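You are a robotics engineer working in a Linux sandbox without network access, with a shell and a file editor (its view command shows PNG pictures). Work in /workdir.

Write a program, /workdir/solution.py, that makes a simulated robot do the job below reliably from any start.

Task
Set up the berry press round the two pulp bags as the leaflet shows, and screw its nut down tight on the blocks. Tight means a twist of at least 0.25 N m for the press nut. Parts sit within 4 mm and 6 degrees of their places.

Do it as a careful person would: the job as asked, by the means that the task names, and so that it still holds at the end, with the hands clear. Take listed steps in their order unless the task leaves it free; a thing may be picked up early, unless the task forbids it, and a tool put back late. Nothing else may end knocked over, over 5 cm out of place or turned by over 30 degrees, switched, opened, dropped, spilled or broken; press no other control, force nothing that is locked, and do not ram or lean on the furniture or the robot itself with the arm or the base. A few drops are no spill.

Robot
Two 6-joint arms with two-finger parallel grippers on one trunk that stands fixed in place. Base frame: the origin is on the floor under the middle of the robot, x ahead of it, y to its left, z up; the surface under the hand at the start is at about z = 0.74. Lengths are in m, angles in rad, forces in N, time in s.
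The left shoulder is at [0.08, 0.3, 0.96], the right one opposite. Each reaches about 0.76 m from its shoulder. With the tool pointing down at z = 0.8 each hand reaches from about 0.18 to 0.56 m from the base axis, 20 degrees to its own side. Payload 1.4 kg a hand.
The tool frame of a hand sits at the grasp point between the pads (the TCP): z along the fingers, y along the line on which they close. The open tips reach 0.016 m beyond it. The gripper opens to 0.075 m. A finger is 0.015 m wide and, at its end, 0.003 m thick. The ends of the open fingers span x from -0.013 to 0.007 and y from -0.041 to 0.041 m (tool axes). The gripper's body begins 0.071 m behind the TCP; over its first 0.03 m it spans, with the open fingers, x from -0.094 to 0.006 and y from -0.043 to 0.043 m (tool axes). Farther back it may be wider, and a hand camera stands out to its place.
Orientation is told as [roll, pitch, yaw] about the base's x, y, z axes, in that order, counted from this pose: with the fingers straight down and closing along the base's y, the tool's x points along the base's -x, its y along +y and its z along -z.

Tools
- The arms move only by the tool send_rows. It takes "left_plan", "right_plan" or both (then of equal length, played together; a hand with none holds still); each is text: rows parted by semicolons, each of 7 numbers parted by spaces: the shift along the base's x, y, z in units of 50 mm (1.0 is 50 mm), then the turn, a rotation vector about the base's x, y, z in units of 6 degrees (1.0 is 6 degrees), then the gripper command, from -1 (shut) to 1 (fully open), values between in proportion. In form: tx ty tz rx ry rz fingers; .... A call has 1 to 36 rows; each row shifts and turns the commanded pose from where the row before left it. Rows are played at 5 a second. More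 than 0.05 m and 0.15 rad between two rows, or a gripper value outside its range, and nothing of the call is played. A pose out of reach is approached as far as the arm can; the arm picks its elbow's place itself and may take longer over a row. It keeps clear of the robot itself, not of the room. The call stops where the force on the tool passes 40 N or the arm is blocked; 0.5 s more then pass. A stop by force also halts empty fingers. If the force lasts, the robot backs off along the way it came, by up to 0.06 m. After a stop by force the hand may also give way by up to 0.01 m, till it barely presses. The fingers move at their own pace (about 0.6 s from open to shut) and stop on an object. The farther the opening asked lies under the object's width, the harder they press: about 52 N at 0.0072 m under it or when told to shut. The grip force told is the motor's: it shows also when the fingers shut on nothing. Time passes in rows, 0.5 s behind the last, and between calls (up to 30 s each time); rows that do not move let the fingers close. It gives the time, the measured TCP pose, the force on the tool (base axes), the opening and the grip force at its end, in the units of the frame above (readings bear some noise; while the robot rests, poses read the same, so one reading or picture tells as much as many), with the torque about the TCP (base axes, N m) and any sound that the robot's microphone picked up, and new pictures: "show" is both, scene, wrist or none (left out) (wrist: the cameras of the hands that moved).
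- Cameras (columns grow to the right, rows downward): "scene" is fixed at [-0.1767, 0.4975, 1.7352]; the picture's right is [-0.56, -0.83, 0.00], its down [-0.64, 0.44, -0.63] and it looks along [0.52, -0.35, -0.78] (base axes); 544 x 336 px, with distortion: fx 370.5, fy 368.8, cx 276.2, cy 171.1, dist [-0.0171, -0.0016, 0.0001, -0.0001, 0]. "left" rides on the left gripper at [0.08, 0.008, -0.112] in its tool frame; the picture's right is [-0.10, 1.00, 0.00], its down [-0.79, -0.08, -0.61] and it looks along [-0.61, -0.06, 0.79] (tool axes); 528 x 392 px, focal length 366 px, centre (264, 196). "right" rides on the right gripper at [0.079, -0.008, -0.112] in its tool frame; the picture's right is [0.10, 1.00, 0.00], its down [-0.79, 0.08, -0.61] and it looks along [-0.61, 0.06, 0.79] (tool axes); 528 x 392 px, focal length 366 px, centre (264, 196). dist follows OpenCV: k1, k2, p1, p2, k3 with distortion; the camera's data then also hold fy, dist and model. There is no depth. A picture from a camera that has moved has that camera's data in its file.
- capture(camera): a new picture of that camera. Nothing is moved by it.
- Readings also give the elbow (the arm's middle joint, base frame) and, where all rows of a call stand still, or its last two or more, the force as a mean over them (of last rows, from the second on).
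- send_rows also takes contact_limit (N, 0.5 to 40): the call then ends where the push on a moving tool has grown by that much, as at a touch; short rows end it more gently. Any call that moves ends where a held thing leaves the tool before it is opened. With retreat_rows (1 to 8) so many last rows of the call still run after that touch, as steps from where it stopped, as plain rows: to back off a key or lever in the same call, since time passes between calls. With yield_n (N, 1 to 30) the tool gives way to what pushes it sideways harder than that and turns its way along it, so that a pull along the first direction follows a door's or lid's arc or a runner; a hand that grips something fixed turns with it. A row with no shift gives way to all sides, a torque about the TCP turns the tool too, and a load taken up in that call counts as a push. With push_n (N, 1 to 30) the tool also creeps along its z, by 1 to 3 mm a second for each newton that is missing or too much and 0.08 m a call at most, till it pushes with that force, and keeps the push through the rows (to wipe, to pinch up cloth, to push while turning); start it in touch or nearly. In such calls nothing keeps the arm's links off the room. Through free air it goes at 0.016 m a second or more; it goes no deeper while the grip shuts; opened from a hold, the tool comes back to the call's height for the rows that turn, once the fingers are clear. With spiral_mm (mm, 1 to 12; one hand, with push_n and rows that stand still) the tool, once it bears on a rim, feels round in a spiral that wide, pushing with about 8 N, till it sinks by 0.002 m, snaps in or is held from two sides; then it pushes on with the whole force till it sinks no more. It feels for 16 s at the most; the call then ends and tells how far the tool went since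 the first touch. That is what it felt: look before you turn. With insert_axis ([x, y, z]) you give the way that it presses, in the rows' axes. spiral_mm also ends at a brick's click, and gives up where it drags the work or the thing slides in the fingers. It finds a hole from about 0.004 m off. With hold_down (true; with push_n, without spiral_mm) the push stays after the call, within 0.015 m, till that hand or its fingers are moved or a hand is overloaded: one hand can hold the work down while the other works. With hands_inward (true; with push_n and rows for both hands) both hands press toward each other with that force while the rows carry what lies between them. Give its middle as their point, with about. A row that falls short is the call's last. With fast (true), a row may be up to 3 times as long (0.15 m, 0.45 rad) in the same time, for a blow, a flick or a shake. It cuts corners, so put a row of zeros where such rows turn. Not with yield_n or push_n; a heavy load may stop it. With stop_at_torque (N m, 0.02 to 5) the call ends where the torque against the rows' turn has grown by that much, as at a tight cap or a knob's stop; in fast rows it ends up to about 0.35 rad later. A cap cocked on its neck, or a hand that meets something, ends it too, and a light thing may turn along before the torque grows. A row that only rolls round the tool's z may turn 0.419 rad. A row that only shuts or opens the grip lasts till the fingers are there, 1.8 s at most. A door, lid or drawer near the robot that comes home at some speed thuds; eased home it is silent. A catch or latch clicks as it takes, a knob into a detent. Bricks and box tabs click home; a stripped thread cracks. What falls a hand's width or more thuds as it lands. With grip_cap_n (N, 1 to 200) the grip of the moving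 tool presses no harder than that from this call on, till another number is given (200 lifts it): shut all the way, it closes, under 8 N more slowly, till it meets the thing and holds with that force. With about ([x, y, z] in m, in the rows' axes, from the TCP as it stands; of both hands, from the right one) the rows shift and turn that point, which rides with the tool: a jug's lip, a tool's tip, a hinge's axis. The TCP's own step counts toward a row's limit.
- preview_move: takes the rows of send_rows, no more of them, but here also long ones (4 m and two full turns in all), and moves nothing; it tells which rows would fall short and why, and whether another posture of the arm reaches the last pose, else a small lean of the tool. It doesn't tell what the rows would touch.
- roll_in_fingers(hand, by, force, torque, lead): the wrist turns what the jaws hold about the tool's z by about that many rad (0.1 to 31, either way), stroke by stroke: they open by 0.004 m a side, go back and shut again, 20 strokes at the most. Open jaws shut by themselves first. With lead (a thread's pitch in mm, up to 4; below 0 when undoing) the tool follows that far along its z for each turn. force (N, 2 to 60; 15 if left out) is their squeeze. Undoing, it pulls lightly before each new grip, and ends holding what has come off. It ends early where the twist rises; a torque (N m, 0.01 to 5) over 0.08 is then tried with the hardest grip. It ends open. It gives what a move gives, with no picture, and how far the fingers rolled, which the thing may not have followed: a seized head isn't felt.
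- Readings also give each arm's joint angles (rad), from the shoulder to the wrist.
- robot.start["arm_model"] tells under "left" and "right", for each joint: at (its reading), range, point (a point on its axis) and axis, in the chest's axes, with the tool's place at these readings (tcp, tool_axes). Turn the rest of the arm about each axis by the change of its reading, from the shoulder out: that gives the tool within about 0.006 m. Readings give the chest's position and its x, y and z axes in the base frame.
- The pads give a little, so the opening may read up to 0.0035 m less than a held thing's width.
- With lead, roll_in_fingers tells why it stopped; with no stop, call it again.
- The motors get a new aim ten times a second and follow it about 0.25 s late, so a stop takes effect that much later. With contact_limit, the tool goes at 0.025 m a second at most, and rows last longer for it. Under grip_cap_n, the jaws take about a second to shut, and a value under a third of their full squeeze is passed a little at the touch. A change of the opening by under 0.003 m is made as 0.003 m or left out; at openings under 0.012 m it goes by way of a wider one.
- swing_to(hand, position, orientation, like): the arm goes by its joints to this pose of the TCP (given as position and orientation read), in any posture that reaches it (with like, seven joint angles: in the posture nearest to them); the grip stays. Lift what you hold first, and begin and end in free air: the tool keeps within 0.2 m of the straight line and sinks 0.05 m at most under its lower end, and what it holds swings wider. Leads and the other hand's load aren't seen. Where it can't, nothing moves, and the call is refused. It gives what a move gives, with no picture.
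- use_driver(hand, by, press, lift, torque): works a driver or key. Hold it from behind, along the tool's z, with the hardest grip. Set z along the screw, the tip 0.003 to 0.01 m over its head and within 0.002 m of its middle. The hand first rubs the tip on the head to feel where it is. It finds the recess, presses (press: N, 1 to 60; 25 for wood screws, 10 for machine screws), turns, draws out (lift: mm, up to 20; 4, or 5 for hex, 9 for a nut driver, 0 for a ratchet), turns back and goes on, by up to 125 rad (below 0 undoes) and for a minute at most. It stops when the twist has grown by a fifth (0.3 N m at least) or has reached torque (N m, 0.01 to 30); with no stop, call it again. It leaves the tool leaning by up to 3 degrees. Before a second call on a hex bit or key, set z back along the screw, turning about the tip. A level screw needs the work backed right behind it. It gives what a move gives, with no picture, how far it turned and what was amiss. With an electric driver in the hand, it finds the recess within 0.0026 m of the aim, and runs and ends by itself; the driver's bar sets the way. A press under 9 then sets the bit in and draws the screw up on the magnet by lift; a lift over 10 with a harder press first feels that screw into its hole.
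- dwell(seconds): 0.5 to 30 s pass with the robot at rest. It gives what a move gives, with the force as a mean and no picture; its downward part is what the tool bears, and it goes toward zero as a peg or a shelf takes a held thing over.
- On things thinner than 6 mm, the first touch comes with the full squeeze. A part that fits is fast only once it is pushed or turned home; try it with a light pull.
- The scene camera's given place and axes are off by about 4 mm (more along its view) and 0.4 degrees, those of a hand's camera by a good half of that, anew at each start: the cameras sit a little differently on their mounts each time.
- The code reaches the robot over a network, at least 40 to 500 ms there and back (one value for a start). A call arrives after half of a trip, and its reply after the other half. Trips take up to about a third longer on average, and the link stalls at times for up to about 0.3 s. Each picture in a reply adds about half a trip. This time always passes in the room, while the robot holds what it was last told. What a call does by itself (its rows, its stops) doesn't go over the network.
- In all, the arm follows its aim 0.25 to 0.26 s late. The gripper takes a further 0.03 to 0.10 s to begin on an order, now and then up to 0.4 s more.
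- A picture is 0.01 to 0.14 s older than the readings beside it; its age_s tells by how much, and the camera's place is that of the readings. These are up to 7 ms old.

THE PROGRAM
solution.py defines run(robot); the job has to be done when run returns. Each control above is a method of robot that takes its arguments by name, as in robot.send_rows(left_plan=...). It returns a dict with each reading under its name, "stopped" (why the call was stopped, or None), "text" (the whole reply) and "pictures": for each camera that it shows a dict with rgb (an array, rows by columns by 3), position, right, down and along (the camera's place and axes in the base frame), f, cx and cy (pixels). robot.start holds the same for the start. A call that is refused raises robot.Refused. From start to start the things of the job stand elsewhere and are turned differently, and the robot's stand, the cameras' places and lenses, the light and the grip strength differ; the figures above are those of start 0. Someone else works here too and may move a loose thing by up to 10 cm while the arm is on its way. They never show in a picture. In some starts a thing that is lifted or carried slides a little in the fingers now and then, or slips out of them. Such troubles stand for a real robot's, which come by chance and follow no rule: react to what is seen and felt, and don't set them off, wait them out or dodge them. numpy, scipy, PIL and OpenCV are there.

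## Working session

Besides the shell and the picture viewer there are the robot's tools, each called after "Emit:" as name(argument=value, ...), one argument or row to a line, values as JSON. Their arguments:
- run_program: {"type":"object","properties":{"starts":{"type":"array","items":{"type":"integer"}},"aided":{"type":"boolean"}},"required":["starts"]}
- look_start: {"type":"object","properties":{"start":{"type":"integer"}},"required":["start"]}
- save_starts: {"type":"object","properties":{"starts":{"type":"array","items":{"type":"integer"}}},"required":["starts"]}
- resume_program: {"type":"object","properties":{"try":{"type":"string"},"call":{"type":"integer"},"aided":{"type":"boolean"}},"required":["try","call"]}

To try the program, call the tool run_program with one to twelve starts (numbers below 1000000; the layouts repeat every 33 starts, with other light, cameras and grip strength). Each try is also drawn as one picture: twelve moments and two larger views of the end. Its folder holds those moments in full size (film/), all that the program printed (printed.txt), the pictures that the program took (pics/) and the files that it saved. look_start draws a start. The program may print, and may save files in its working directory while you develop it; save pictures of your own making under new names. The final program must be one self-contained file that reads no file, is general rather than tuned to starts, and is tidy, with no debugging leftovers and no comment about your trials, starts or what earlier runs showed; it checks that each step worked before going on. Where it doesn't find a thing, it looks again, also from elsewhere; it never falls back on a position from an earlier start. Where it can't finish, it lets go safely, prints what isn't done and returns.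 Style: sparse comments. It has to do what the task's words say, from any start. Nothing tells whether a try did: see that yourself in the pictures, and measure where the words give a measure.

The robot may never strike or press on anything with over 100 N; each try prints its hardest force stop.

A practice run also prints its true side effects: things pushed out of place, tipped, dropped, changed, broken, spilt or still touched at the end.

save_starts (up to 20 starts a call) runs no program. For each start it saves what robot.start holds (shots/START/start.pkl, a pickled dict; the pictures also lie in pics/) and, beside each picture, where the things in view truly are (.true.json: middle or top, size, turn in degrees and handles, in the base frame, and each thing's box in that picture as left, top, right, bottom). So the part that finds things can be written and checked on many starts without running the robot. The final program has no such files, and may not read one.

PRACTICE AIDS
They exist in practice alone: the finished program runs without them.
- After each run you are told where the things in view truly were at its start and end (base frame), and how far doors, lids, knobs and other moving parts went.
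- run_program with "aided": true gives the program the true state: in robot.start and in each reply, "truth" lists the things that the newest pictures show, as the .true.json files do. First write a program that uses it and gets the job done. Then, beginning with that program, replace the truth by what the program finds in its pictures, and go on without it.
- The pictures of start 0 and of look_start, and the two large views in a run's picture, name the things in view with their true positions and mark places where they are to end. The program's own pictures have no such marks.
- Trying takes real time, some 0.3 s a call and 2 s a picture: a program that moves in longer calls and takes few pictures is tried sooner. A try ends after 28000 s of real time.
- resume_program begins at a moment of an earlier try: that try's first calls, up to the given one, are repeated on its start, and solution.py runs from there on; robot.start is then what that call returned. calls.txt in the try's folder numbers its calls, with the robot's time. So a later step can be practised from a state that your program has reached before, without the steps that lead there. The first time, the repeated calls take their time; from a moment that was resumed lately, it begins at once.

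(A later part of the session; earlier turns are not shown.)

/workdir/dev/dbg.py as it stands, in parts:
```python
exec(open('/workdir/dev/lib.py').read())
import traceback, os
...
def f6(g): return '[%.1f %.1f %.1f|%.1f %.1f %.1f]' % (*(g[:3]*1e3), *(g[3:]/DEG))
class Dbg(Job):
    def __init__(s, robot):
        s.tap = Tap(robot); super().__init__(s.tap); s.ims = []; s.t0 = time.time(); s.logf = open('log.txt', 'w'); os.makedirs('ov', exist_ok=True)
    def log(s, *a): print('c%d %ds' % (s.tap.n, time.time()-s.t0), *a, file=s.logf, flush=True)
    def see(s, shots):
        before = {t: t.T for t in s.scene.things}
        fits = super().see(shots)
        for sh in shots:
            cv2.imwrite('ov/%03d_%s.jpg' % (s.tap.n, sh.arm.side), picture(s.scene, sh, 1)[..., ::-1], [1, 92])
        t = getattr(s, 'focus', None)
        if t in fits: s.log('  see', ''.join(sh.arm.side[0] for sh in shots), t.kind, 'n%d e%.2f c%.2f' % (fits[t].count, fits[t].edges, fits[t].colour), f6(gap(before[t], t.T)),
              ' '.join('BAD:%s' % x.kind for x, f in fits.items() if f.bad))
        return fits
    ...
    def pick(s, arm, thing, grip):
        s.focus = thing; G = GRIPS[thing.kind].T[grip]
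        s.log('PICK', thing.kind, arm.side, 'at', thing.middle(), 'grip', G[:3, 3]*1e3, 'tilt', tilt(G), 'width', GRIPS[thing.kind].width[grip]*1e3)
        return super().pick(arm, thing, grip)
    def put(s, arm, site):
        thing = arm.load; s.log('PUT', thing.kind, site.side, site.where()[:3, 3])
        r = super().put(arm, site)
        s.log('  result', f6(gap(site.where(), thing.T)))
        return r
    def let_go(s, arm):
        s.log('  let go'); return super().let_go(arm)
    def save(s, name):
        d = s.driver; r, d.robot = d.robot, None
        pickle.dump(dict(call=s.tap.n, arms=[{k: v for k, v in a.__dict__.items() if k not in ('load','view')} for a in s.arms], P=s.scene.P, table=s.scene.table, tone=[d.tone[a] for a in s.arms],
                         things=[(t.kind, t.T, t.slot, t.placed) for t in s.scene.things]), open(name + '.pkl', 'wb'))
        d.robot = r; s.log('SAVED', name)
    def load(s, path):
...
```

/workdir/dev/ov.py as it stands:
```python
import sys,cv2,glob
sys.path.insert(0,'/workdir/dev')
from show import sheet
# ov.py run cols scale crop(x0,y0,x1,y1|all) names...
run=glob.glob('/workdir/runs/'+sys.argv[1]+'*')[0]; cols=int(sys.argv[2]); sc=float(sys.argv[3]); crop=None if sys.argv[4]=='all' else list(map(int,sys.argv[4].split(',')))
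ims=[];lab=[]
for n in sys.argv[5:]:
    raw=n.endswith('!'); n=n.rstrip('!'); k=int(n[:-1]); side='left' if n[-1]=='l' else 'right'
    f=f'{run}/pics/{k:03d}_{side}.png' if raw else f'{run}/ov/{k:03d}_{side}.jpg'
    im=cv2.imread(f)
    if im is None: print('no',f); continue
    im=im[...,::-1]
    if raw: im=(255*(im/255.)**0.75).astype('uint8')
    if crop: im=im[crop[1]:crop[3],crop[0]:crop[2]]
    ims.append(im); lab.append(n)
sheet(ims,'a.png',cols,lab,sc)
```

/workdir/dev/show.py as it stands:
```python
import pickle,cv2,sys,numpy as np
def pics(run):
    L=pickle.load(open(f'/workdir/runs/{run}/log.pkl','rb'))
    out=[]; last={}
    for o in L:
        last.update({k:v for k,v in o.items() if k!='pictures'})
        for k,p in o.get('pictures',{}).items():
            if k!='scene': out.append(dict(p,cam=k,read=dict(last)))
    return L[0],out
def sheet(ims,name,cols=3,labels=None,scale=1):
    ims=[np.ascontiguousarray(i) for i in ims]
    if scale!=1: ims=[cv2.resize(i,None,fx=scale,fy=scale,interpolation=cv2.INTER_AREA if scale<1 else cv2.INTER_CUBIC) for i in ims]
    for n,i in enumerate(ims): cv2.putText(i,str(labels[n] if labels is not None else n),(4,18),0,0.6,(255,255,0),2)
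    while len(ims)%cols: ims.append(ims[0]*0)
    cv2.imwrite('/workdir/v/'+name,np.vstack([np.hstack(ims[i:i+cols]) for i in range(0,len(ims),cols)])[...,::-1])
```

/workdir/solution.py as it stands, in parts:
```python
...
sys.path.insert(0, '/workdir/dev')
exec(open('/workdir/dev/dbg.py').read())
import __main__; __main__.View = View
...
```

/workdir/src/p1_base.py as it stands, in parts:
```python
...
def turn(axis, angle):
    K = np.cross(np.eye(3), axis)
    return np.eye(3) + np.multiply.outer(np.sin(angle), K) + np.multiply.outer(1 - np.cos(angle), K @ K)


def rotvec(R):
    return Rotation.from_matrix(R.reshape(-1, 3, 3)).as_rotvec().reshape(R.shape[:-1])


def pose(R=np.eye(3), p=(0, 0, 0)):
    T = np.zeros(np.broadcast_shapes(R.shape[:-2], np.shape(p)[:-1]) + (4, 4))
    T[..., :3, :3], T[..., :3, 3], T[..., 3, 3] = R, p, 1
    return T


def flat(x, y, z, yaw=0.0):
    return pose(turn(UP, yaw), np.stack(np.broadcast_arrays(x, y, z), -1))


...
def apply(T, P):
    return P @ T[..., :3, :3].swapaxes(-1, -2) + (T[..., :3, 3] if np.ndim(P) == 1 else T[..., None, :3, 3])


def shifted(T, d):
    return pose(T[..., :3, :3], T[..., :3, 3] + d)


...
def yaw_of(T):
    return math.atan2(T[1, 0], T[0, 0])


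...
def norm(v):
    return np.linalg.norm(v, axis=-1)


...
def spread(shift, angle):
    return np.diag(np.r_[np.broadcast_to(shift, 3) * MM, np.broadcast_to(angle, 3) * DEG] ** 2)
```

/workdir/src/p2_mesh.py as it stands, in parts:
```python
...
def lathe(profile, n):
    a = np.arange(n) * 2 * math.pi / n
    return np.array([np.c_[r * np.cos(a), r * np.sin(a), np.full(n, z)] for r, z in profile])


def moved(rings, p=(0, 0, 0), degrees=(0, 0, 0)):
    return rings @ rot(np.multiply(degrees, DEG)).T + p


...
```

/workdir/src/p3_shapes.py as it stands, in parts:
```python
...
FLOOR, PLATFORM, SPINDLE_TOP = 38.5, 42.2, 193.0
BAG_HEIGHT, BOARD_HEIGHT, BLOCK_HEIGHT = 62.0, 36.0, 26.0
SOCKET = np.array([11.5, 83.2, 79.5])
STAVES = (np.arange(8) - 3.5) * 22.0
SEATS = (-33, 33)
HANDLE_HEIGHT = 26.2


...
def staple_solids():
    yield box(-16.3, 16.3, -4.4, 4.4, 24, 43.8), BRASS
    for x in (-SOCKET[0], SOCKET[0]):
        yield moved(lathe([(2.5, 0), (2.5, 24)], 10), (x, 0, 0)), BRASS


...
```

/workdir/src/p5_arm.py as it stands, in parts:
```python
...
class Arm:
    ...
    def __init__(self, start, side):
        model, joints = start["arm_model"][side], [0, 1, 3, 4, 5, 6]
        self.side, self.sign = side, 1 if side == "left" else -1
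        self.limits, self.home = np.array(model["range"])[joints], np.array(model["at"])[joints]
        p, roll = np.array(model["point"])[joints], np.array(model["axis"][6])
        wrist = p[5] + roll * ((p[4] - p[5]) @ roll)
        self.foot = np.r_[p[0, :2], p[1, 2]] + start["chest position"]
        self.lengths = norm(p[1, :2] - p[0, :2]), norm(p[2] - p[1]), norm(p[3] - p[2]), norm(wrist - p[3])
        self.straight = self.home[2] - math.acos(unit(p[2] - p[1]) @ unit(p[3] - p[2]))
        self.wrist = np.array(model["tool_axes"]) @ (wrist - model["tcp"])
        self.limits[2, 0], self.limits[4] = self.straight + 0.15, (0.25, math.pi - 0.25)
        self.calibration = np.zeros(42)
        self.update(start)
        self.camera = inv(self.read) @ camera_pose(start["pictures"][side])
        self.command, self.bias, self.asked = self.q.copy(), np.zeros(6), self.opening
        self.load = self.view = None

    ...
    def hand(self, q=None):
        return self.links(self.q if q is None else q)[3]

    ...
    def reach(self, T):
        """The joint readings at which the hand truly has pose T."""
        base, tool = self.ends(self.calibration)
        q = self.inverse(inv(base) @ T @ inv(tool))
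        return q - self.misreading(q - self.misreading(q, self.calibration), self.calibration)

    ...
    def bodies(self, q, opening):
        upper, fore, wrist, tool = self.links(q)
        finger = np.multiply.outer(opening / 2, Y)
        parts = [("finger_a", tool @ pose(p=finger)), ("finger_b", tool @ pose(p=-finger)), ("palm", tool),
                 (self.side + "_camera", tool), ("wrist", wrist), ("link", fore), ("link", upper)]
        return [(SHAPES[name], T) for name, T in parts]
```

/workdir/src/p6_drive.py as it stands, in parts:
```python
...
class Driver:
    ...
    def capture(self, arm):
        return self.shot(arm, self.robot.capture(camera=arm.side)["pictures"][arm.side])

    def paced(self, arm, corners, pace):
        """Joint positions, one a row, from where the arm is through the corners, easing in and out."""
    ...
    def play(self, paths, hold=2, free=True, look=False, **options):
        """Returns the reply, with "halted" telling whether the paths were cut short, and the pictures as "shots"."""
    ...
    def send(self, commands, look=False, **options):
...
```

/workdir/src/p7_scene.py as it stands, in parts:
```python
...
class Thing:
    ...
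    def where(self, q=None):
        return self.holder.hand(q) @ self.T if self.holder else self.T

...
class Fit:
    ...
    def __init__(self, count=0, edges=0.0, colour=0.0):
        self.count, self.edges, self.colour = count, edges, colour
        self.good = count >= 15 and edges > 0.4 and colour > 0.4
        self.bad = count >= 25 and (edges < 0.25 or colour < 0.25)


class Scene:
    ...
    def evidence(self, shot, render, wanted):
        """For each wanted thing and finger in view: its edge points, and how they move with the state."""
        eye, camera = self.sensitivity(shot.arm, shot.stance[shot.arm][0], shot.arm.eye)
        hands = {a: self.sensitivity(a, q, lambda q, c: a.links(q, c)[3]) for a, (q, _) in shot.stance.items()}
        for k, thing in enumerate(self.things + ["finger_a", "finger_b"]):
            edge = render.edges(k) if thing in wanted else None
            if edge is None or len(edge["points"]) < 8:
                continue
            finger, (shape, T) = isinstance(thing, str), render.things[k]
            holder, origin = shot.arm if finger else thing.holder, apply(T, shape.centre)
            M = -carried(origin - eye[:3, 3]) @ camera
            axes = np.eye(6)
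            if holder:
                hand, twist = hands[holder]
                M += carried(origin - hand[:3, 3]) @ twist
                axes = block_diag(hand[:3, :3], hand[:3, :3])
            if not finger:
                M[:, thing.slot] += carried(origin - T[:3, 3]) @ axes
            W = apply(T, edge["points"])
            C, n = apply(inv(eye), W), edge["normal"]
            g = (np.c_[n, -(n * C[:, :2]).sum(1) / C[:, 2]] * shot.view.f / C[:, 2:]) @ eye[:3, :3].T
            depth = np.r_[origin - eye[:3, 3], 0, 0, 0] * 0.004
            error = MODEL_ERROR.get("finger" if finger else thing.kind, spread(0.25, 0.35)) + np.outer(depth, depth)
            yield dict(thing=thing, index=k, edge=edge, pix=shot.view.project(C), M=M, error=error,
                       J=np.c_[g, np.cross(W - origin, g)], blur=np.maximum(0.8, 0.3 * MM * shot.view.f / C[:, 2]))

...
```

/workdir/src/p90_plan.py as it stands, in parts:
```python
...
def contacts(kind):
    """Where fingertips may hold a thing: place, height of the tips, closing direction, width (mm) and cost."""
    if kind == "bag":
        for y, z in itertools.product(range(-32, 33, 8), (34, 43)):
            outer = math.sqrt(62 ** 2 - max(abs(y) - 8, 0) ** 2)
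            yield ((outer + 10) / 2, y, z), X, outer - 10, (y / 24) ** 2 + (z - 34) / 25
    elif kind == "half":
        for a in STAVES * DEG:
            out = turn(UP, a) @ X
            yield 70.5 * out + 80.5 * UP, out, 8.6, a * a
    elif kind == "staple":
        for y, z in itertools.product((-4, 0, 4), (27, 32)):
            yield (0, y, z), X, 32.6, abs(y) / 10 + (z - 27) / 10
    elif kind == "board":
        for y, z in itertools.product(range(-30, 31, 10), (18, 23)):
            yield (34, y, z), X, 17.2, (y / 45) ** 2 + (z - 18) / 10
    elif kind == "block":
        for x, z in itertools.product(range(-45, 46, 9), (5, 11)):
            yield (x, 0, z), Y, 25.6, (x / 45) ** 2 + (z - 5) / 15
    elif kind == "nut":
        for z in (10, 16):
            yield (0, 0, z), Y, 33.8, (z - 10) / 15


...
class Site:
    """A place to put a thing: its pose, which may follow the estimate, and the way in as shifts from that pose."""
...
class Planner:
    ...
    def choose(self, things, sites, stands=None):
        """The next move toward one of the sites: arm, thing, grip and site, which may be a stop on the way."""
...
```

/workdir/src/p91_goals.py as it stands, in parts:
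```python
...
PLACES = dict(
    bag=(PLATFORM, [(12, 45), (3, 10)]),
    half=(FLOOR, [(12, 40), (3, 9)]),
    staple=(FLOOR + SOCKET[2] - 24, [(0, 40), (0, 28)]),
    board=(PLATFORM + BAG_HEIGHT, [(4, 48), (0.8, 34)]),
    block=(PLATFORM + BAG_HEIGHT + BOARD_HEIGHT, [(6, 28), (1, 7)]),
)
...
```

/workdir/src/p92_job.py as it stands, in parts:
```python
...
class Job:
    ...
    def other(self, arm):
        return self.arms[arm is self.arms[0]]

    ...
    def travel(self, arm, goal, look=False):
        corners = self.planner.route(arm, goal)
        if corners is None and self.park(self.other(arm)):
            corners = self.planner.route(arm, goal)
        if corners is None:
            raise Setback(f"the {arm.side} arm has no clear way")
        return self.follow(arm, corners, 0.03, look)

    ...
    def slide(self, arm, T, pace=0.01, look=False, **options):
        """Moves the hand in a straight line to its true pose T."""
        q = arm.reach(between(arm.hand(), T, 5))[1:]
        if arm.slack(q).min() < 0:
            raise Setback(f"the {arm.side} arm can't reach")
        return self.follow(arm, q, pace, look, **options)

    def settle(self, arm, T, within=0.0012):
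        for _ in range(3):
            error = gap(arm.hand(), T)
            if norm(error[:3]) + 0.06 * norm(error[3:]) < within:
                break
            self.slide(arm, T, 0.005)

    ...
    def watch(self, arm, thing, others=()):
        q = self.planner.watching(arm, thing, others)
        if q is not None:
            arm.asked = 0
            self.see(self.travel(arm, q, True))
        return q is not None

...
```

View /workdir/v/a.png

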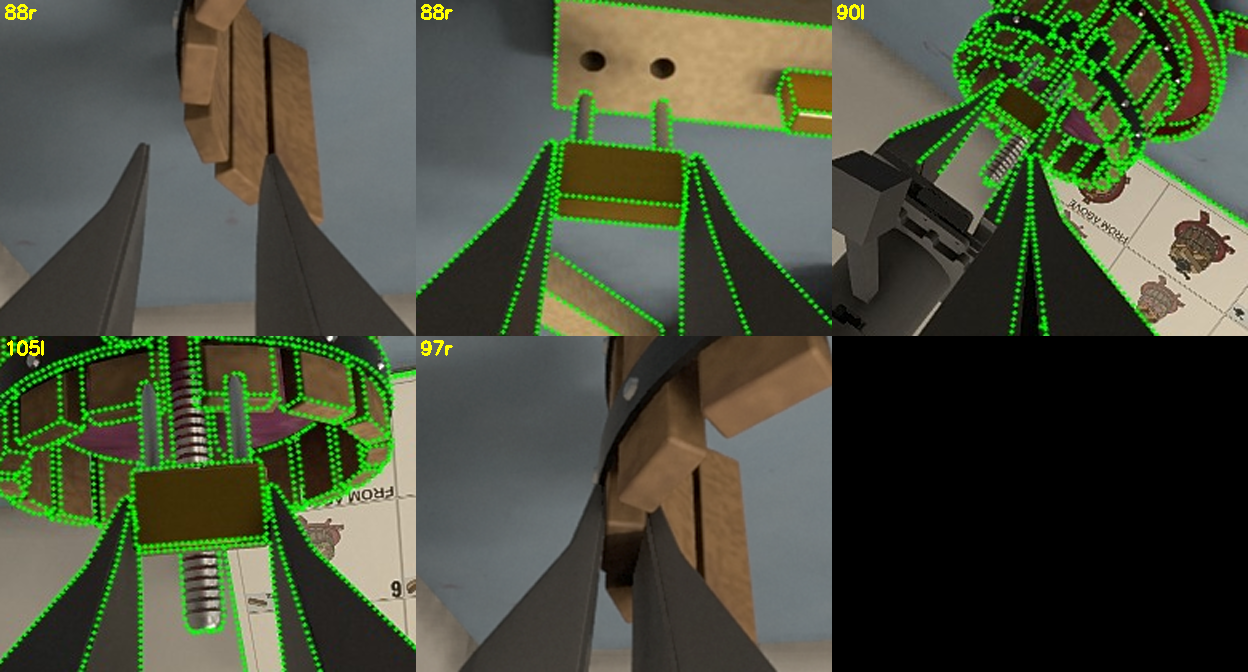

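```bash
cd /workdir; df -h . | tail -1; head -5 runs/012_start3/calls.txt | cut -c1-200; python3 dev/ov.py 012 2 4 205,65,335,200 136l! 105l 117r! 88r
```

```text
/dev/vda        252G  2.6G   79G   4% /
1 2.9 s send_rows
2 7.3 s send_rows
3 10.4 s send_rows
4 13.9 s send_rows
5 18.2 s send_rows
```

View /workdir/v/a.png

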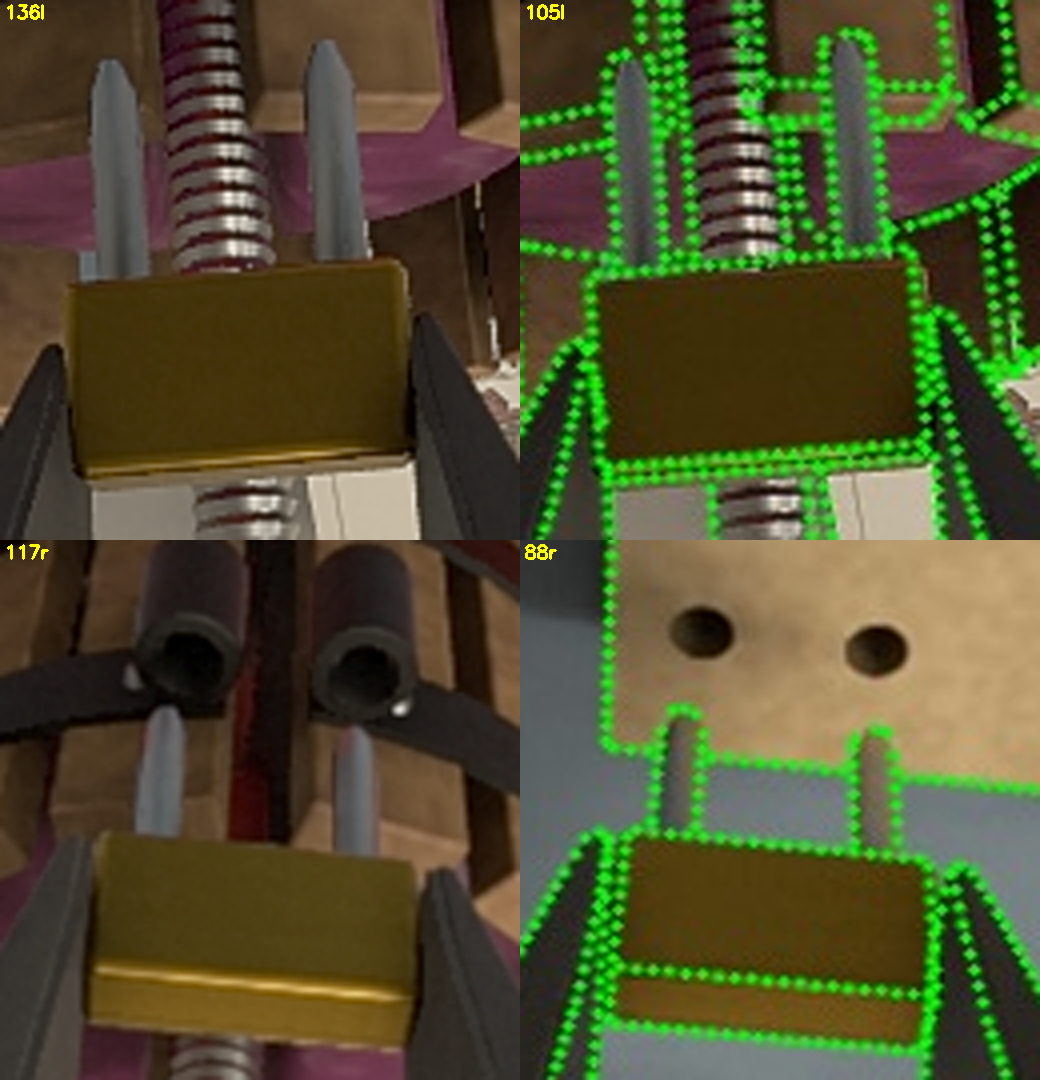

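```bash
cd /workdir; python3 - <<'E'
p='src/p3_shapes.py'; s=open(p).read()
s=s.replace('''    yield box(-16.3, 16.3, -4.4, 4.4, 24, 43.8), BRASS
    for x in (-SOCKET[0], SOCKET[0]):
        yield moved(lathe([(2.5, 0), (2.5, 24)], 10), (x, 0, 0)), BRASS
''','''    yield np.array([[(x * (16.8 - d - a), y * (4.9 - d - b), z) for x, y, a, b in CORNERS]
                    for d, z in ((0.7, 24), (0, 24.8), (0, 43.1), (0.7, 43.9))]), BRASS
    for x in (-SOCKET[0], SOCKET[0]):
        yield moved(lathe([(1, 0), (2.6, 4), (2.6, 24)], 10), (x, 0, 0)), STEEL
''')
s=s.replace("SEATS = (-33, 33)\n","SEATS = (-33, 33)\nCORNERS = [(x, y, *(0, 0.7)[::k * x * y]) for x, y in ((1, 1), (-1, 1), (-1, -1), (1, -1)) for k in (1, -1)]\n")
open(p,'w').write(s)
p='src/p7_scene.py'; s=open(p).read()
s=s.replace("0, 0, 0] * 0.004","0, 0, 0] * max(0.004, 0.3 * MM / shape.radius)")
open(p,'w').write(s)
p='src/p90_plan.py'; s=open(p).read()
s=s.replace("X, 32.6,","X, 33.6,")
open(p,'w').write(s)
p='src/p91_goals.py'; s=open(p).read()
s=s.replace("bag=(PLATFORM,","bag=(45,").replace("half=(FLOOR,","half=(39.8,").replace("staple=(FLOOR + SOCKET[2] - 24,","staple=(95.3,").replace("board=(PLATFORM + BAG_HEIGHT,","board=(107,").replace("block=(PLATFORM + BAG_HEIGHT + BOARD_HEIGHT,","block=(143,")
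open(p,'w').write(s)
p='src/p7_scene.py'; s=open(p).read()
s=s.replace("edges > 0.4 and colour > 0.4","edges > 0.36 and colour > 0.4")
open(p,'w').write(s)
p='dev/dbg.py'; s=open(p).read()
s=s.replace("os.makedirs('ov', exist_ok=True)\n","""os.makedirs('ov', exist_ok=True)
        s.mot = []; send = s.driver.send
        def logged(commands, look=False, **o):
            pre = {a: (a.q.copy(), a.command.copy(), a.bias.copy()) for a in commands}; r = send(commands, look, **o)
            for a, c in commands.items(): s.mot.append(dict(n=s.tap.n, side=a.side, pre=pre[a], cmd=c, q=a.q.copy(), load=a.load and a.load.kind, F=r[a.side + '_contact_force']))
            pickle.dump(s.mot, open('mot.pkl', 'wb')); return r
        s.driver.send = logged
""")
s=s.replace("[1, 92])\n","[1, 92]); cv2.imwrite('ov/%03d_%s_raw.jpg' % (s.tap.n, sh.arm.side), sh.view.rgb[..., ::-1], [1, 97])\n")
open(p,'w').write(s)
p='dev/ov.py'; s=open(p).read()
s=s.replace("pics/{k:03d}_{side}.png","ov/{k:03d}_{side}_raw.jpg")
open(p,'w').write(s)
E
python3 -c "exec(open('solution.py').read()); print(CORNERS)"
```

```text
[(1, 1, 0, 0.7), (1, 1, 0.7, 0), (-1, 1, 0.7, 0), (-1, 1, 0, 0.7), (-1, -1, 0, 0.7), (-1, -1, 0.7, 0), (1, -1, 0.7, 0), (1, -1, 0, 0.7)]
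```

Emit:
run_program(
  starts=[3,31],
  aided=true,
)

```text
start 3: the program ran to its end; ended at 608 s after 209 calls; force stops 0; side effects: none; picture: runs/013_start3/film.png
truly, at the start (base frame, m): pulp bag middle [0.709, -0.105, 0.771], turned 137.0 degrees; basket half middle [0.591, -0.345, 0.787], turned -117.0 degrees; brass staple middle [0.303, -0.173, 0.766], turned -78.0 degrees; half-round board middle [0.329, 0.176, 0.758], turned -129.0 degrees; press block middle [0.404, -0.387, 0.753], turned 172.0 degrees; pulp bag middle [0.547, 0.191, 0.771], turned 180.0 degrees; basket half middle [0.487, 0.36, 0.787], turned 45.0 degrees; brass staple middle [0.289, -0.108, 0.766], turned -78.0 degrees; half-round board middle [0.312, 0.396, 0.758], turned 43.0 degrees; press block middle [0.481, -0.135, 0.753], turned 57.0 degrees; press nut middle [0.331, 0.002, 0.758], turned 0.0 degrees; staple holder middle [0.296, -0.141, 0.754], turned -78.0 degrees; leaflet middle [0.763, 0.254, 0.873], turned -80.0 degrees
truly, at the end (base frame, m): pulp bag middle [0.49, 0.065, 0.816], turned 89.0 degrees; basket half middle [0.492, -0.009, 0.827], turned -89.0 degrees; brass staple middle [0.575, 0.031, 0.857], turned -89.0 degrees; half-round board middle [0.493, -0.006, 0.865], turned -90.0 degrees; press block middle [0.515, 0.03, 0.896], turned -90.0 degrees; pulp bag middle [0.491, -0.005, 0.816], turned -90.0 degrees; basket half middle [0.492, 0.069, 0.827], turned 90.0 degrees; brass staple middle [0.408, 0.03, 0.857], turned -89.0 degrees; half-round board middle [0.49, 0.066, 0.865], turned 90.0 degrees; press block middle [0.466, 0.029, 0.896], turned 90.0 degrees; staple holder middle [0.296, -0.14, 0.754], turned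 -77.0 degrees; leaflet middle [0.763, 0.254, 0.873], turned -80.0 degrees

start 31: the program ran to its end; ended at 627 s after 191 calls; force stops 0; side effects: none; picture: runs/013_start31/film.png
truly, at the start (base frame, m): pulp bag middle [0.646, -0.262, 0.771], turned 37.0 degrees; basket half middle [0.51, -0.346, 0.787], turned -174.0 degrees; brass staple middle [0.389, -0.237, 0.766], turned -78.0 degrees; half-round board middle [0.378, 0.101, 0.758], turned 108.0 degrees; press block middle [0.452, -0.521, 0.753], turned 149.0 degrees; pulp bag middle [0.578, 0.144, 0.771], turned -127.0 degrees; basket half middle [0.556, 0.322, 0.787], turned 61.0 degrees; brass staple middle [0.376, -0.172, 0.766], turned -78.0 degrees; half-round board middle [0.39, 0.309, 0.758], turned -17.0 degrees; press block middle [0.362, -0.374, 0.753], turned -109.0 degrees; press nut middle [0.373, -0.019, 0.758], turned 156.0 degrees; staple holder middle [0.383, -0.204, 0.754], turned -78.0 degrees
truly, at the end (base frame, m): pulp bag middle [0.539, -0.035, 0.816], turned 87.0 degrees; basket half middle [0.54, -0.11, 0.827], turned -90.0 degrees; brass staple middle [0.624, -0.071, 0.857], turned -91.0 degrees; half-round board middle [0.539, -0.033, 0.865], turned 90.0 degrees; pulp bag middle [0.541, -0.106, 0.816], turned -88.0 degrees; basket half middle [0.54, -0.031, 0.827], turned 90.0 degrees; brass staple middle [0.456, -0.07, 0.857], turned -90.0 degrees; half-round board middle [0.54, -0.104, 0.865], turned -90.0 degrees; press block middle [0.564, -0.068, 0.896], turned -90.0 degrees; press nut middle [0.373, -0.019, 0.758], turned 156.0 degrees; staple holder middle [0.384, -0.204, 0.754], turned -79.0 degrees; leaflet middle [0.814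, 0.116, 0.873], turned -83.0 degrees
Setback("the right arm can't reach")
```

```bash
cd /workdir/runs; for r in 013*; do echo $r; grep -v "  move\|  see\|let go" $r/log.txt | cut -c1-130; done
```

```text
013_start3
c6 31s SURVEY [0.494 0.027 0.74 ] [ 0.23  -0.575  0.935  0.64 ]
c6 32s PICK bag right at [ 0.712 -0.111  0.771] grip [33.583 34.296 50.135] tilt 49 width 47.16642371182581
c16 62s PUT bag 1 [0.494 0.027 0.785]
c27 97s   result [-1.9 0.7 0.1|1.4 1.4 -2.5]
c27 98s PICK bag left at [0.554 0.187 0.771] grip [ 33.583 -33.677  59.883] tilt 42 width 47.16642371182581
c35 118s PUT bag -1 [0.495 0.026 0.785]
c47 156s   result [-1.1 0.4 0.9|-0.8 1.2 0.7]
c47 156s SAVED bag
c47 157s PICK half left at [0.498 0.357 0.788] grip [68.647 16.319 97.811] tilt 14 width 8.6
c56 178s PUT half 1 [0.496 0.026 0.78 ]
c67 210s   result [0.5 1.1 -0.0|0.1 -0.1 -0.1]
c67 210s PICK half right at [ 0.59  -0.352  0.788] grip [ 68.654 -16.284  98.093] tilt 21 width 8.6
c75 231s PUT half -1 [0.495 0.026 0.78 ]
c85 270s   result [0.0 0.8 -0.2|-0.5 -0.0 0.2]
c85 270s SAVED half
c85 272s PICK staple right at [ 0.305 -0.175  0.766] grip [ 0.     6.691 49.311] tilt 14 width 33.6
c93 298s PUT staple None [0.412 0.027 0.84 ]
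c104 333s   result [1.0 0.8 -4.3|0.4 -1.5 -0.6]
c104 334s PICK staple left at [0.412 0.027 0.858] grip [ 0.     3.676 48.883] tilt 42 width 33.6
c111 365s PUT staple 1 [0.578 0.024 0.84 ]
c120 396s   result [0.1 -0.0 -3.3|0.3 -1.3 0.1]
c120 397s PICK staple left at [ 0.292 -0.11   0.766] grip [ 0.     6.686 48.781] tilt 7 width 33.6
c129 421s PUT staple -1 [0.412 0.027 0.841]
c138 453s   result [1.5 0.2 -4.3|-0.7 -1.4 1.0]
c138 453s SAVED staple
c138 454s PICK board left at [0.322 0.394 0.758] grip [34.    12.881 33.146] tilt 56 width 17.2
c146 479s PUT board 1 [0.495 0.025 0.847]
c157 520s   result [0.3 0.8 -0.1|-0.1 -0.3 0.2]
c157 520s PICK board left at [0.336 0.174 0.758] grip [ 34.    -21.677  34.883] tilt 42 width 17.2
c165 542s PUT board -1 [0.495 0.025 0.847]
c173 576s   result [2.0 0.4 0.1|0.1 -0.3 0.1]
c173 576s SAVED board
c173 579s PICK block right at [ 0.404 -0.39   0.753] grip [-29.411   0.     27.883] tilt 42 width 25.6
c180 600s PUT block 1 [0.519 0.025 0.883]
c191 634s   result [1.5 0.7 -0.1|-0.2 -1.2 -0.1]
c191 638s PICK block right at [ 0.484 -0.14   0.753] grip [38.79   0.    28.618] tilt 28 width 25.6
c199 665s PUT block -1 [0.471 0.025 0.883]
c209 703s   result [-0.2 -0.3 -0.2|-0.2 -1.1 0.2]
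c209 703s SAVED block
013_start31
c14 78s SURVEY [ 0.538 -0.07   0.739] [ 0.275 -0.67   0.98   0.535]
c14 79s PICK bag left at [0.576 0.145 0.771] grip [ 33.583 -34.296  50.135] tilt 49 width 47.16642371182581
c22 102s PUT bag -1 [ 0.538 -0.07   0.784]
c33 137s   result [-2.1 0.4 1.4|-0.1 1.9 2.8]
c33 138s PICK bag right at [ 0.644 -0.262  0.771] grip [36.    -6.323 50.883] tilt 42 width 52.00000000000001
c41 161s PUT bag None [ 0.435 -0.472  0.74 ]
c45 178s   result [-2.3 2.1 0.7|2.0 1.4 -0.7]
c45 178s PICK bag right at [ 0.453 -0.441  0.772] grip [34.95  26.296 50.135] tilt 49 width 49.89991652748775
c51 194s PUT bag 1 [ 0.538 -0.071  0.784]
c62 233s   result [-3.1 1.1 -0.1|1.6 1.1 -2.2]
c62 233s SAVED bag
c62 234s PICK half right at [ 0.508 -0.347  0.788] grip [ 68.654 -16.284  98.093] tilt 21 width 8.6
c72 261s PUT half -1 [ 0.538 -0.071  0.779]
c80 298s   result [-0.3 -0.3 -0.1|-0.5 -0.1 0.1]
c80 298s PICK half left at [0.553 0.324 0.788] grip [ 69.758 -10.608  97.88 ] tilt 35 width 8.6
c88 319s PUT half 1 [ 0.538 -0.07   0.779]
c99 360s   result [-0.3 -0.4 0.6|0.1 -0.2 -0.4]
c99 360s SAVED half
c99 360s PICK staple right at [ 0.388 -0.238  0.766] grip [ 0.    -3.676 48.883] tilt 42 width 33.6
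c107 386s PUT staple 1 [ 0.621 -0.07   0.839]
c117 423s   result [-1.5 1.1 -3.4|0.5 -0.9 1.2]
c117 424s PICK staple right at [ 0.375 -0.173  0.766] grip [ 0.    -6.691 49.311] tilt 14 width 33.6
c123 446s PUT staple -1 [ 0.455 -0.071  0.84 ]
c134 482s   result [-0.0 -0.6 -4.4|-0.2 -1.6 -0.8]
c134 482s SAVED staple
c134 483s PICK board right at [0.387 0.308 0.758] grip [ 34.    -12.881  33.146] tilt 56 width 17.2
c145 509s PUT board -1 [ 0.538 -0.07   0.847]
c156 551s   result [-0.0 1.4 0.3|-0.2 0.2 -0.2]
c156 551s PICK board right at [0.374 0.1   0.758] grip [34.    12.881 33.146] tilt 56 width 17.2
c164 574s PUT board 1 [ 0.538 -0.07   0.847]
c175 609s   result [-0.7 0.8 0.8|-0.7 0.0 0.1]
c175 609s SAVED board
c175 612s PICK block right at [ 0.361 -0.376  0.753] grip [33.569  0.    25.807] tilt 35 width 25.6
c182 637s PUT block 1 [ 0.562 -0.07   0.883]
c191 681s 10, in run
    j.install(kind)
    ~~~~~~~~~^^^^^^
  File "/workdir/src/p92_job.py", line 163, in install
    self.put(arm, site)
    ~~~~~~~~^^^^^^^^^^^
  File "<string>", line 43, in put
  File "/workdir/src/p92_job.py", line 139, in put
    return self.see(self.slide(arm, shifted(arm.hand(), LIFT), look=True) + ([self.driver.capture(helper)] if watched else []))[th
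                    ~~~~~~~~~~^^^^^^^^^^^^^^^^^^^^^^^^^^^^^^^^^^^^^^^^^^^
  File "/workdir/src/p92_job.py", line 64, in slide
    raise Setback(f"the {arm.side} arm can't reach")
<run_path>.Setback: the right arm can't reach
```

```bash
cd /workdir; tail -2 runs/013_start3/calls.txt; cat > solution.py <<'E'
import sys
sys.path.insert(0, '/workdir/dev')
exec(open('/workdir/dev/dbg.py').read())
def tr(j): return [(t['centre'], t['yaw'], t['tilt']) for t in j.tap.truth if t['name'] == 'press nut']
def run(robot):
    if 'arm_model' not in robot.start:
        print('no model', robot.start.keys())
    st = pickle.load(open('/workdir/shots/3/start.pkl', 'rb'))
    now = robot.start
    robot.start = st
    j = Dbg(robot); j.load('/workdir/runs/013_start3/block.pkl')
    try:
        sc = j.scene; nut = sc.of('nut')[0]
        sites = [Site(lambda yaw=yaw: sc.things[0].T @ flat(0, 0, 0.190, yaw), [0.026 * UP, 0.009 * UP], 1) for yaw in np.arange(0, 360, 15) * DEG]
        for _ in range(3):
            arm, thing, grip, site = j.planner.choose([nut], sites)
            j.pick(arm, thing, grip)
            if site.side: break
            j.put(arm, site)
        helper = j.other(arm)
        target = lambda shift=0: shifted(site.where(), shift) @ inv(thing.T)
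        j.see(j.travel(arm, arm.reach(target(site.entry[0])), True))
        w = j.watch(helper, thing, arm.bodies(arm.reach(target()), arm.opening))
        j.see(j.slide(arm, target(site.entry[1]), look=True) + [j.driver.capture(helper)]); j.settle(arm, target(site.entry[1]))
        j.see([j.driver.capture(arm), j.driver.capture(helper)]); j.log('truth', tr(j), f6(gap(site.where(), nut.where())))
        for dz in (0, -4, -8, -12):
            j.see(j.slide(arm, target(dz * MM * UP), 0.004, look=True, free=False) + [j.driver.capture(helper)]); j.log('truth', dz, tr(j), f6(gap(site.where(), nut.where())))
        j.slide(arm, arm.hand(), 0.004, free=False)
        j.let_go(arm)
        j.see(j.slide(arm, shifted(arm.hand(), 0.035 * UP), look=True) + [j.driver.capture(helper)]); j.log('truth', tr(j), f6(gap(site.where(), nut.where())))
        j.save('nut')
    except Exception as e:
        j.log(traceback.format_exc()[-600:]); print(repr(e))
E
```

```text
208 607.3 s send_rows
209 607.7 s capture
```

Emit:
resume_program(
  try="013_start3",
  call=209,
  aided=true,
)

```text
start 3: the program ran to its end; ended at 670 s after 30 calls; force stops 0; side effects: none; picture: runs/014_start3/film.png
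truly, at the start (base frame, m): pulp bag middle [0.709, -0.105, 0.771], turned 137.0 degrees; basket half middle [0.591, -0.345, 0.787], turned -117.0 degrees; brass staple middle [0.303, -0.173, 0.766], turned -78.0 degrees; half-round board middle [0.329, 0.176, 0.758], turned -129.0 degrees; press block middle [0.404, -0.387, 0.753], turned 172.0 degrees; pulp bag middle [0.547, 0.191, 0.771], turned 180.0 degrees; basket half middle [0.487, 0.36, 0.787], turned 45.0 degrees; brass staple middle [0.289, -0.108, 0.766], turned -78.0 degrees; half-round board middle [0.312, 0.396, 0.758], turned 43.0 degrees; press block middle [0.481, -0.135, 0.753], turned 57.0 degrees; press nut middle [0.331, 0.002, 0.758], turned 0.0 degrees; staple holder middle [0.296, -0.141, 0.754], turned -78.0 degrees; leaflet middle [0.763, 0.254, 0.873], turned -80.0 degrees
truly, at the end (base frame, m): pulp bag middle [0.49, 0.065, 0.816], turned 89.0 degrees; basket half middle [0.492, -0.009, 0.827], turned -89.0 degrees; brass staple middle [0.575, 0.031, 0.857], turned -89.0 degrees; half-round board middle [0.493, -0.006, 0.865], turned -90.0 degrees; press block middle [0.515, 0.03, 0.896], turned -90.0 degrees; basket half middle [0.492, 0.069, 0.827], turned 90.0 degrees; brass staple middle [0.408, 0.03, 0.857], turned -89.0 degrees; half-round board middle [0.49, 0.066, 0.865], turned 90.0 degrees; press block middle [0.466, 0.029, 0.896], turned 90.0 degrees; press nut middle [0.49, 0.03, 0.938], turned -30.0 degrees; staple holder middle [0.296, -0.14, 0.754], turned -77.0 degrees; leaflet middle [0.763, 0.254, 0.873], turned -80.0 degrees
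```

```bash
cd /workdir/runs; r=$(ls -d 014*); echo $r; cut -c1-170 $r/log.txt
```

```text
014_start3
c209 4s PICK nut left at [ 0.335 -0.001  0.759] grip [-2.524  0.    27.618] tilt 28 width 33.8
c210 13s   move r 1 [-2.6 -0.7 -0.3|0.1 0.2 -0.2] F [ 4. -2.  2.] op 34.4
c211 19s   move l 1 [1.7 -3.6 1.1|-0.7 -0.5 0.0] F [-3.  4.  1.] op 54.2
c211 19s   see l nut n255 e0.76 c0.96 [-0.1 -0.1 -0.0|0.0 -0.0 0.1] 
c212 22s   move l 4 [0.1 1.8 0.4|0.2 0.2 0.2] F [ 1. -2.  0.] op 54.2
c213 26s   move l 4 [-0.0 -0.7 -0.8|-0.0 0.1 -0.0] F [-1.  0.  2.] op 54.2
c213 27s   see l nut n336 e0.70 c0.90 [0.2 -0.0 -0.0|-0.0 -0.0 0.0] 
c214 29s   move l 4 [0.0 1.0 -0.4|-0.1 0.1 -0.0] F [ 2. -4. -2.] op 54.2
c216 40s   move l 4 [-3.3 3.0 -2.0|0.8 0.7 -0.1] F [ 0.  0. -7.] op 33.7
c216 41s   see l nut n335 e0.75 c0.94 [-0.6 -0.1 0.1|-0.2 -0.2 -0.0] 
c217 53s   move l 3 [-3.4 1.1 -2.2|0.4 0.6 0.1] F [-7.  3. -7.] op 33.7
c217 54s   see l nut n333 e0.73 c0.90 [0.1 -0.1 -0.0|0.0 0.1 -0.0] 
c218 69s   move r 1 [-0.1 3.1 1.5|0.2 -0.3 0.5] F [-5. -2. -2.] op 0.0
c218 69s   see r nut n188 e0.75 c0.89 [0.6 0.1 -0.2|0.1 0.1 -0.1] 
c219 76s   move l 4 [-0.6 0.5 -1.7|0.3 0.7 0.3] F [ 8. -5. -1.] op 33.7
c220 77s   see lr nut n333 e0.72 c0.87 [-0.5 -0.1 0.2|0.0 0.1 -0.0] 
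c221 82s   move l 4 [-1.3 0.2 -2.2|0.1 0.2 -0.1] F [ 9. -6.  0.] op 33.7
c222 85s   move l 4 [0.1 -0.1 1.1|-0.1 -0.1 0.1] F [ 2. -1. -2.] op 33.7
c223 88s   move l 4 [-0.2 -0.8 0.7|-0.1 0.1 -0.1] F [-9.  5. -6.] op 33.7
c225 91s   see lr nut n334 e0.72 c0.87 [0.0 0.0 -0.2|-0.0 -0.1 0.0] 
c225 91s truth [([0.491, 0.029, 0.958], -30.0, 0)] [0.4 -0.3 10.5|-0.1 -0.2 -0.0]
c226 98s   move l 4 [-0.9 0.7 -0.1|0.1 0.1 0.0] F [ 8. -4. -0.] op 33.7
c227 100s   see lr nut n334 e0.73 c0.88 [-0.2 -0.0 0.4|-0.0 0.2 0.0] 
c227 100s truth 0 [([0.49, 0.03, 0.947], -30.0, 1)] [-0.8 0.7 -1.0|0.3 0.3 -0.0]
c228 106s   move l 4 [-0.1 0.2 -1.3|0.2 0.2 -0.0] F [10. -6. -1.] op 33.7
c229 108s   see lr nut n335 e0.73 c0.88 [0.0 -0.0 -0.2|-0.0 -0.1 -0.0] 
c229 108s truth -4 [([0.49, 0.03, 0.942], -30.0, 1)] [-0.5 0.5 -5.5|0.2 0.2 -0.0]
c230 114s   move l 4 [-0.3 0.7 -1.2|0.2 0.3 0.0] F [ 9. -6. -2.] op 33.7
c231 116s   see lr nut n335 e0.72 c0.87 [-0.0 -0.0 0.3|0.1 -0.5 0.1] 
c231 116s truth -8 [([0.49, 0.03, 0.938], -30.0, 0)] [-0.4 0.7 -9.5|-0.2 -0.0 -0.1]
c232 122s   move l 4 [-0.6 0.2 1.1|-0.0 0.0 -0.2] F [-8.  4. -2.] op 33.7
c233 124s   see lr nut n330 e0.72 c0.87 [0.1 0.0 -0.4|0.1 0.0 -0.0] 
c233 124s truth -12 [([0.49, 0.03, 0.938], -30.0, 0)] [-0.4 0.4 -9.7|-0.1 -0.1 -0.2]
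c234 128s   move l 4 [0.0 0.2 0.4|0.0 -0.0 0.0] F [-6.  3. -4.] op 33.7
c234 128s   let go
c236 137s   move l 4 [3.0 -2.4 3.8|-0.7 -1.3 -0.0] F [-7.  4. -3.] op 42.7
c237 139s   see lr nut n265 e0.73 c0.85 [0.0 -0.1 -0.2|0.3 -0.1 -0.1] 
c237 139s truth [([0.49, 0.03, 0.938], -30.0, 0)] [-0.4 0.5 -9.5|0.2 -0.2 -0.2]
c237 139s SAVED nut
```

```bash
cd /workdir; tail -1 runs/014_start3/calls.txt; cat > solution.py <<'E'
import sys
sys.path.insert(0, '/workdir/dev')
exec(open('/workdir/dev/dbg.py').read())
def tr(j): return [(t['centre'], t['yaw'], t['tilt']) for t in j.tap.truth if t['name'] == 'press nut'] + [t['centre'][2] for t in j.tap.truth if t['name'] in ('press block', 'half-round board')]
def run(robot):
    robot.start = pickle.load(open('/workdir/shots/3/start.pkl', 'rb'))
    j = Dbg(robot); j.load('/workdir/runs/014_start3/nut.pkl')
    try:
        sc = j.scene; nut = sc.of('nut')[0]; j.focus = nut; arm, helper = j.arms; arm.asked = 0
        for stroke in range(14):
            c = nut.T[:3, 3]; h = math.atan2(*(c - arm.foot)[1::-1])
            a0 = h + 35 * DEG + (yaw_of(nut.T) - h - 35 * DEG - 20 * DEG) % math.pi + 20 * DEG
            az = np.linspace(a0 + 28 * DEG, h + 45 * DEG, 16)
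            pts = c + np.c_[0.044 * np.cos(az), 0.044 * np.sin(az), np.linspace(0.017, 0.016, 16)]
            R = turn(UP, h) @ turn(Y, -44 * DEG) @ DOWN
            T = pose(R, pts - R @ TIP); q = arm.reach(T)
            j.travel(arm, arm.reach(shifted(T[0], 0.028 * UP))); j.slide(arm, T[0])
            j.driver.play({arm: j.driver.paced(arm, q, 0.008)}, 2, free=False)
            o = j.tap.last; e = gap(T[-1], arm.hand()); k = rotvec(nut.T[:3, :3])
            j.log('stroke', stroke, 'from %.0f' % ((a0 - h) / DEG), f6(e), np.round(o['left_contact_force']), o['stopped'], [l for l in o['text'].split('\n') if 'sound' in l or 'microphone' in l])
            tip = apply(arm.hand(), TIP) - c; ya = math.atan2(tip[1], tip[0]) - 13 * DEG
            sc.put(nut, flat(c[0], c[1], c[2] - 0.002, ya), spread((1, 1, 2), (0.5, 0.5, 12)))
            j.see(j.slide(arm, shifted(arm.hand(), 0.028 * UP), look=True) + [j.driver.capture(helper)])
            j.log('truth', tr(j), 'est z %.1f yaw %.0f' % ((nut.T[2, 3] - sc.things[0].T[2, 3]) * 1e3, yaw_of(nut.T) / DEG))
            j.save('s%d' % stroke)
            if norm(e[:3]) > 0.012: break
    except Exception as e:
        j.log(traceback.format_exc()[-600:]); print(repr(e))
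E
```

```text
239 670.1 s capture
```

Emit:
resume_program(
  try="014_start3",
  call=239,
  aided=true,
)

```text
start 3: the program ran to its end; ended at 877 s after 67 calls; force stops 0; side effects: press nut is still touched; picture: runs/015_start3/film.png
truly, at the start (base frame, m): pulp bag middle [0.709, -0.105, 0.771], turned 137.0 degrees; basket half middle [0.591, -0.345, 0.787], turned -117.0 degrees; brass staple middle [0.303, -0.173, 0.766], turned -78.0 degrees; half-round board middle [0.329, 0.176, 0.758], turned -129.0 degrees; press block middle [0.404, -0.387, 0.753], turned 172.0 degrees; pulp bag middle [0.547, 0.191, 0.771], turned 180.0 degrees; basket half middle [0.487, 0.36, 0.787], turned 45.0 degrees; brass staple middle [0.289, -0.108, 0.766], turned -78.0 degrees; half-round board middle [0.312, 0.396, 0.758], turned 43.0 degrees; press block middle [0.481, -0.135, 0.753], turned 57.0 degrees; press nut middle [0.331, 0.002, 0.758], turned 0.0 degrees; staple holder middle [0.296, -0.141, 0.754], turned -78.0 degrees; leaflet middle [0.763, 0.254, 0.873], turned -80.0 degrees
truly, at the end (base frame, m): pulp bag middle [0.49, 0.065, 0.816], turned 89.0 degrees; basket half middle [0.492, -0.009, 0.827], turned -89.0 degrees; brass staple middle [0.575, 0.031, 0.857], turned -89.0 degrees; half-round board middle [0.493, -0.006, 0.865], turned -90.0 degrees; press block middle [0.515, 0.03, 0.896], turned -90.0 degrees; pulp bag middle [0.491, -0.005, 0.816], turned -90.0 degrees; basket half middle [0.492, 0.069, 0.827], turned 90.0 degrees; brass staple middle [0.408, 0.03, 0.857], turned -89.0 degrees; half-round board middle [0.49, 0.066, 0.865], turned 90.0 degrees; press block middle [0.466, 0.029, 0.896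], turned 90.0 degrees; press nut middle [0.49, 0.03, 0.927], turned -49.0 degrees; staple holder middle [0.296, -0.14, 0.754], turned -77.0 degrees; leaflet middle [0.763, 0.254, 0.873], turned -80.0 degrees
```

```bash
cd /workdir/runs; r=$(ls -d 015*); echo $r; grep -v "  move\|SAVED" $r/log.txt | cut -c1-170
```

```text
015_start3
c240 23s stroke 0 from 181 [-1.2 0.9 0.2|0.1 0.3 -0.1] [-6.  4. -1.] None []
c242 28s   see lr nut n287 e0.77 c0.91 [-0.0 -0.3 1.3|-0.1 0.0 -1.7] 
c242 28s truth [([0.49, 0.03, 0.938], -180.0, 0), 0.865, 0.896, 0.865, 0.896] est z 179.8 yaw -0
c245 45s stroke 1 from 212 [-1.5 1.1 -0.7|0.2 0.1 0.1] [-7.  5. -1.] None []
c247 50s   see lr nut n302 e0.76 c0.91 [-0.1 0.1 1.2|-0.2 0.0 -1.9] 
c247 50s truth [([0.49, 0.03, 0.937], 0.0, 0), 0.865, 0.896, 0.865, 0.896] est z 179.0 yaw -0
c250 66s stroke 2 from 212 [-1.6 2.5 -0.6|0.3 0.6 0.1] [-8.  4. -1.] None []
c252 71s   see lr nut n286 e0.78 c0.91 [0.3 0.1 0.8|-0.1 0.1 -2.7] 
c252 71s truth [([0.49, 0.03, 0.936], -179.0, 0), 0.865, 0.896, 0.865, 0.896] est z 177.8 yaw 1
c255 84s stroke 3 from 213 [-2.0 2.1 -1.2|0.3 0.5 -0.1] [-6.  5. -1.] None []
c257 89s   see lr nut n302 e0.75 c0.91 [-0.2 -0.4 1.2|0.0 0.0 -2.0] BAD:press
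c257 89s truth [([0.49, 0.03, 0.935], 2.0, 0), 0.865, 0.896, 0.865, 0.896] est z 177.0 yaw 1
c260 103s stroke 4 from 213 [-1.2 1.0 -1.3|0.3 0.1 0.2] [-8.  5. -2.] None []
c262 107s   see lr nut n302 e0.75 c0.92 [-0.0 -0.0 1.1|-0.1 0.0 -2.9] BAD:press
c262 107s truth [([0.49, 0.03, 0.934], 179.0, 0), 0.865, 0.896, 0.865, 0.896] est z 176.1 yaw -1
c265 122s stroke 5 from 211 [-1.2 1.1 -0.2|0.5 0.4 -0.0] [-7.  5. -1.] None []
c267 126s   see lr nut n281 e0.76 c0.91 [-0.0 0.2 0.9|-0.1 -0.0 -3.5] BAD:press
c267 126s truth [([0.49, 0.03, 0.933], -1.0, 0), 0.865, 0.896, 0.865, 0.896] est z 175.0 yaw -2
c270 140s stroke 6 from 210 [-1.3 1.5 -1.4|0.4 0.4 0.0] [-8.  5. -1.] None []
c272 145s   see lr nut n299 e0.76 c0.91 [0.2 -0.0 1.0|-0.1 0.1 -2.4] BAD:press
c272 145s truth [([0.49, 0.03, 0.932], -180.0, 0), 0.865, 0.896, 0.865, 0.896] est z 174.1 yaw -0
c275 160s stroke 7 from 212 [-2.2 1.4 -0.6|0.4 0.4 0.1] [-8.  4. -2.] None []
c277 164s   see lr nut n289 e0.76 c0.91 [-0.1 -0.1 1.0|-0.1 0.1 -2.1] BAD:press
c277 164s truth [([0.49, 0.03, 0.931], 1.0, 0), 0.865, 0.896, 0.865, 0.896] est z 173.1 yaw 0
c280 178s stroke 8 from 213 [-1.4 1.6 -0.5|0.1 0.5 0.1] [-8.  5. -1.] None []
c282 182s   see lr nut n305 e0.75 c0.91 [0.2 0.0 1.0|-0.1 0.0 -2.5] BAD:press
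c282 182s truth [([0.49, 0.03, 0.93], -179.0, 0), 0.865, 0.896, 0.865, 0.896] est z 172.1 yaw -0
c285 197s stroke 9 from 212 [-1.4 1.2 -0.4|0.1 0.5 0.2] [-7.  4. -1.] None []
c287 202s   see lr nut n294 e0.75 c0.91 [0.0 0.0 1.0|-0.1 0.0 -2.8] BAD:press
c287 202s truth [([0.49, 0.03, 0.929], 0.0, 0), 0.865, 0.896, 0.865, 0.896] est z 171.1 yaw -1
c290 217s stroke 10 from 211 [-1.8 0.6 0.1|-0.0 0.4 0.1] [-5.  4. -1.] None []
c292 222s   see lr nut n284 e0.77 c0.91 [0.1 0.1 1.0|-0.1 0.1 -2.6] 
c292 222s truth [([0.49, 0.03, 0.928], 179.0, 0), 0.865, 0.896, 0.865, 0.896] est z 170.1 yaw -2
c295 237s stroke 11 from 211 [-1.9 0.8 -1.0|0.5 0.2 0.0] [-7.  4. -1.] None []
c297 242s   see lr nut n303 e0.75 c0.92 [-0.2 -0.1 1.1|-0.1 0.0 -2.1] 
c297 242s truth [([0.49, 0.03, 0.927], 0.0, 0), 0.865, 0.896, 0.865, 0.896] est z 169.2 yaw -1
c300 258s stroke 12 from 212 [-61.4 4.4 -10.0|0.1 14.8 -2.6] [-30.  14.  23.] None []
c302 264s   see lr nut n217 e0.72 c0.86 [0.1 0.0 1.6|-0.1 0.0 -4.9] BAD:press
c302 264s truth [([0.49, 0.03, 0.927], -49.0, 0), 0.865, 0.896, 0.865, 0.896] est z 168.9 yaw 130
```

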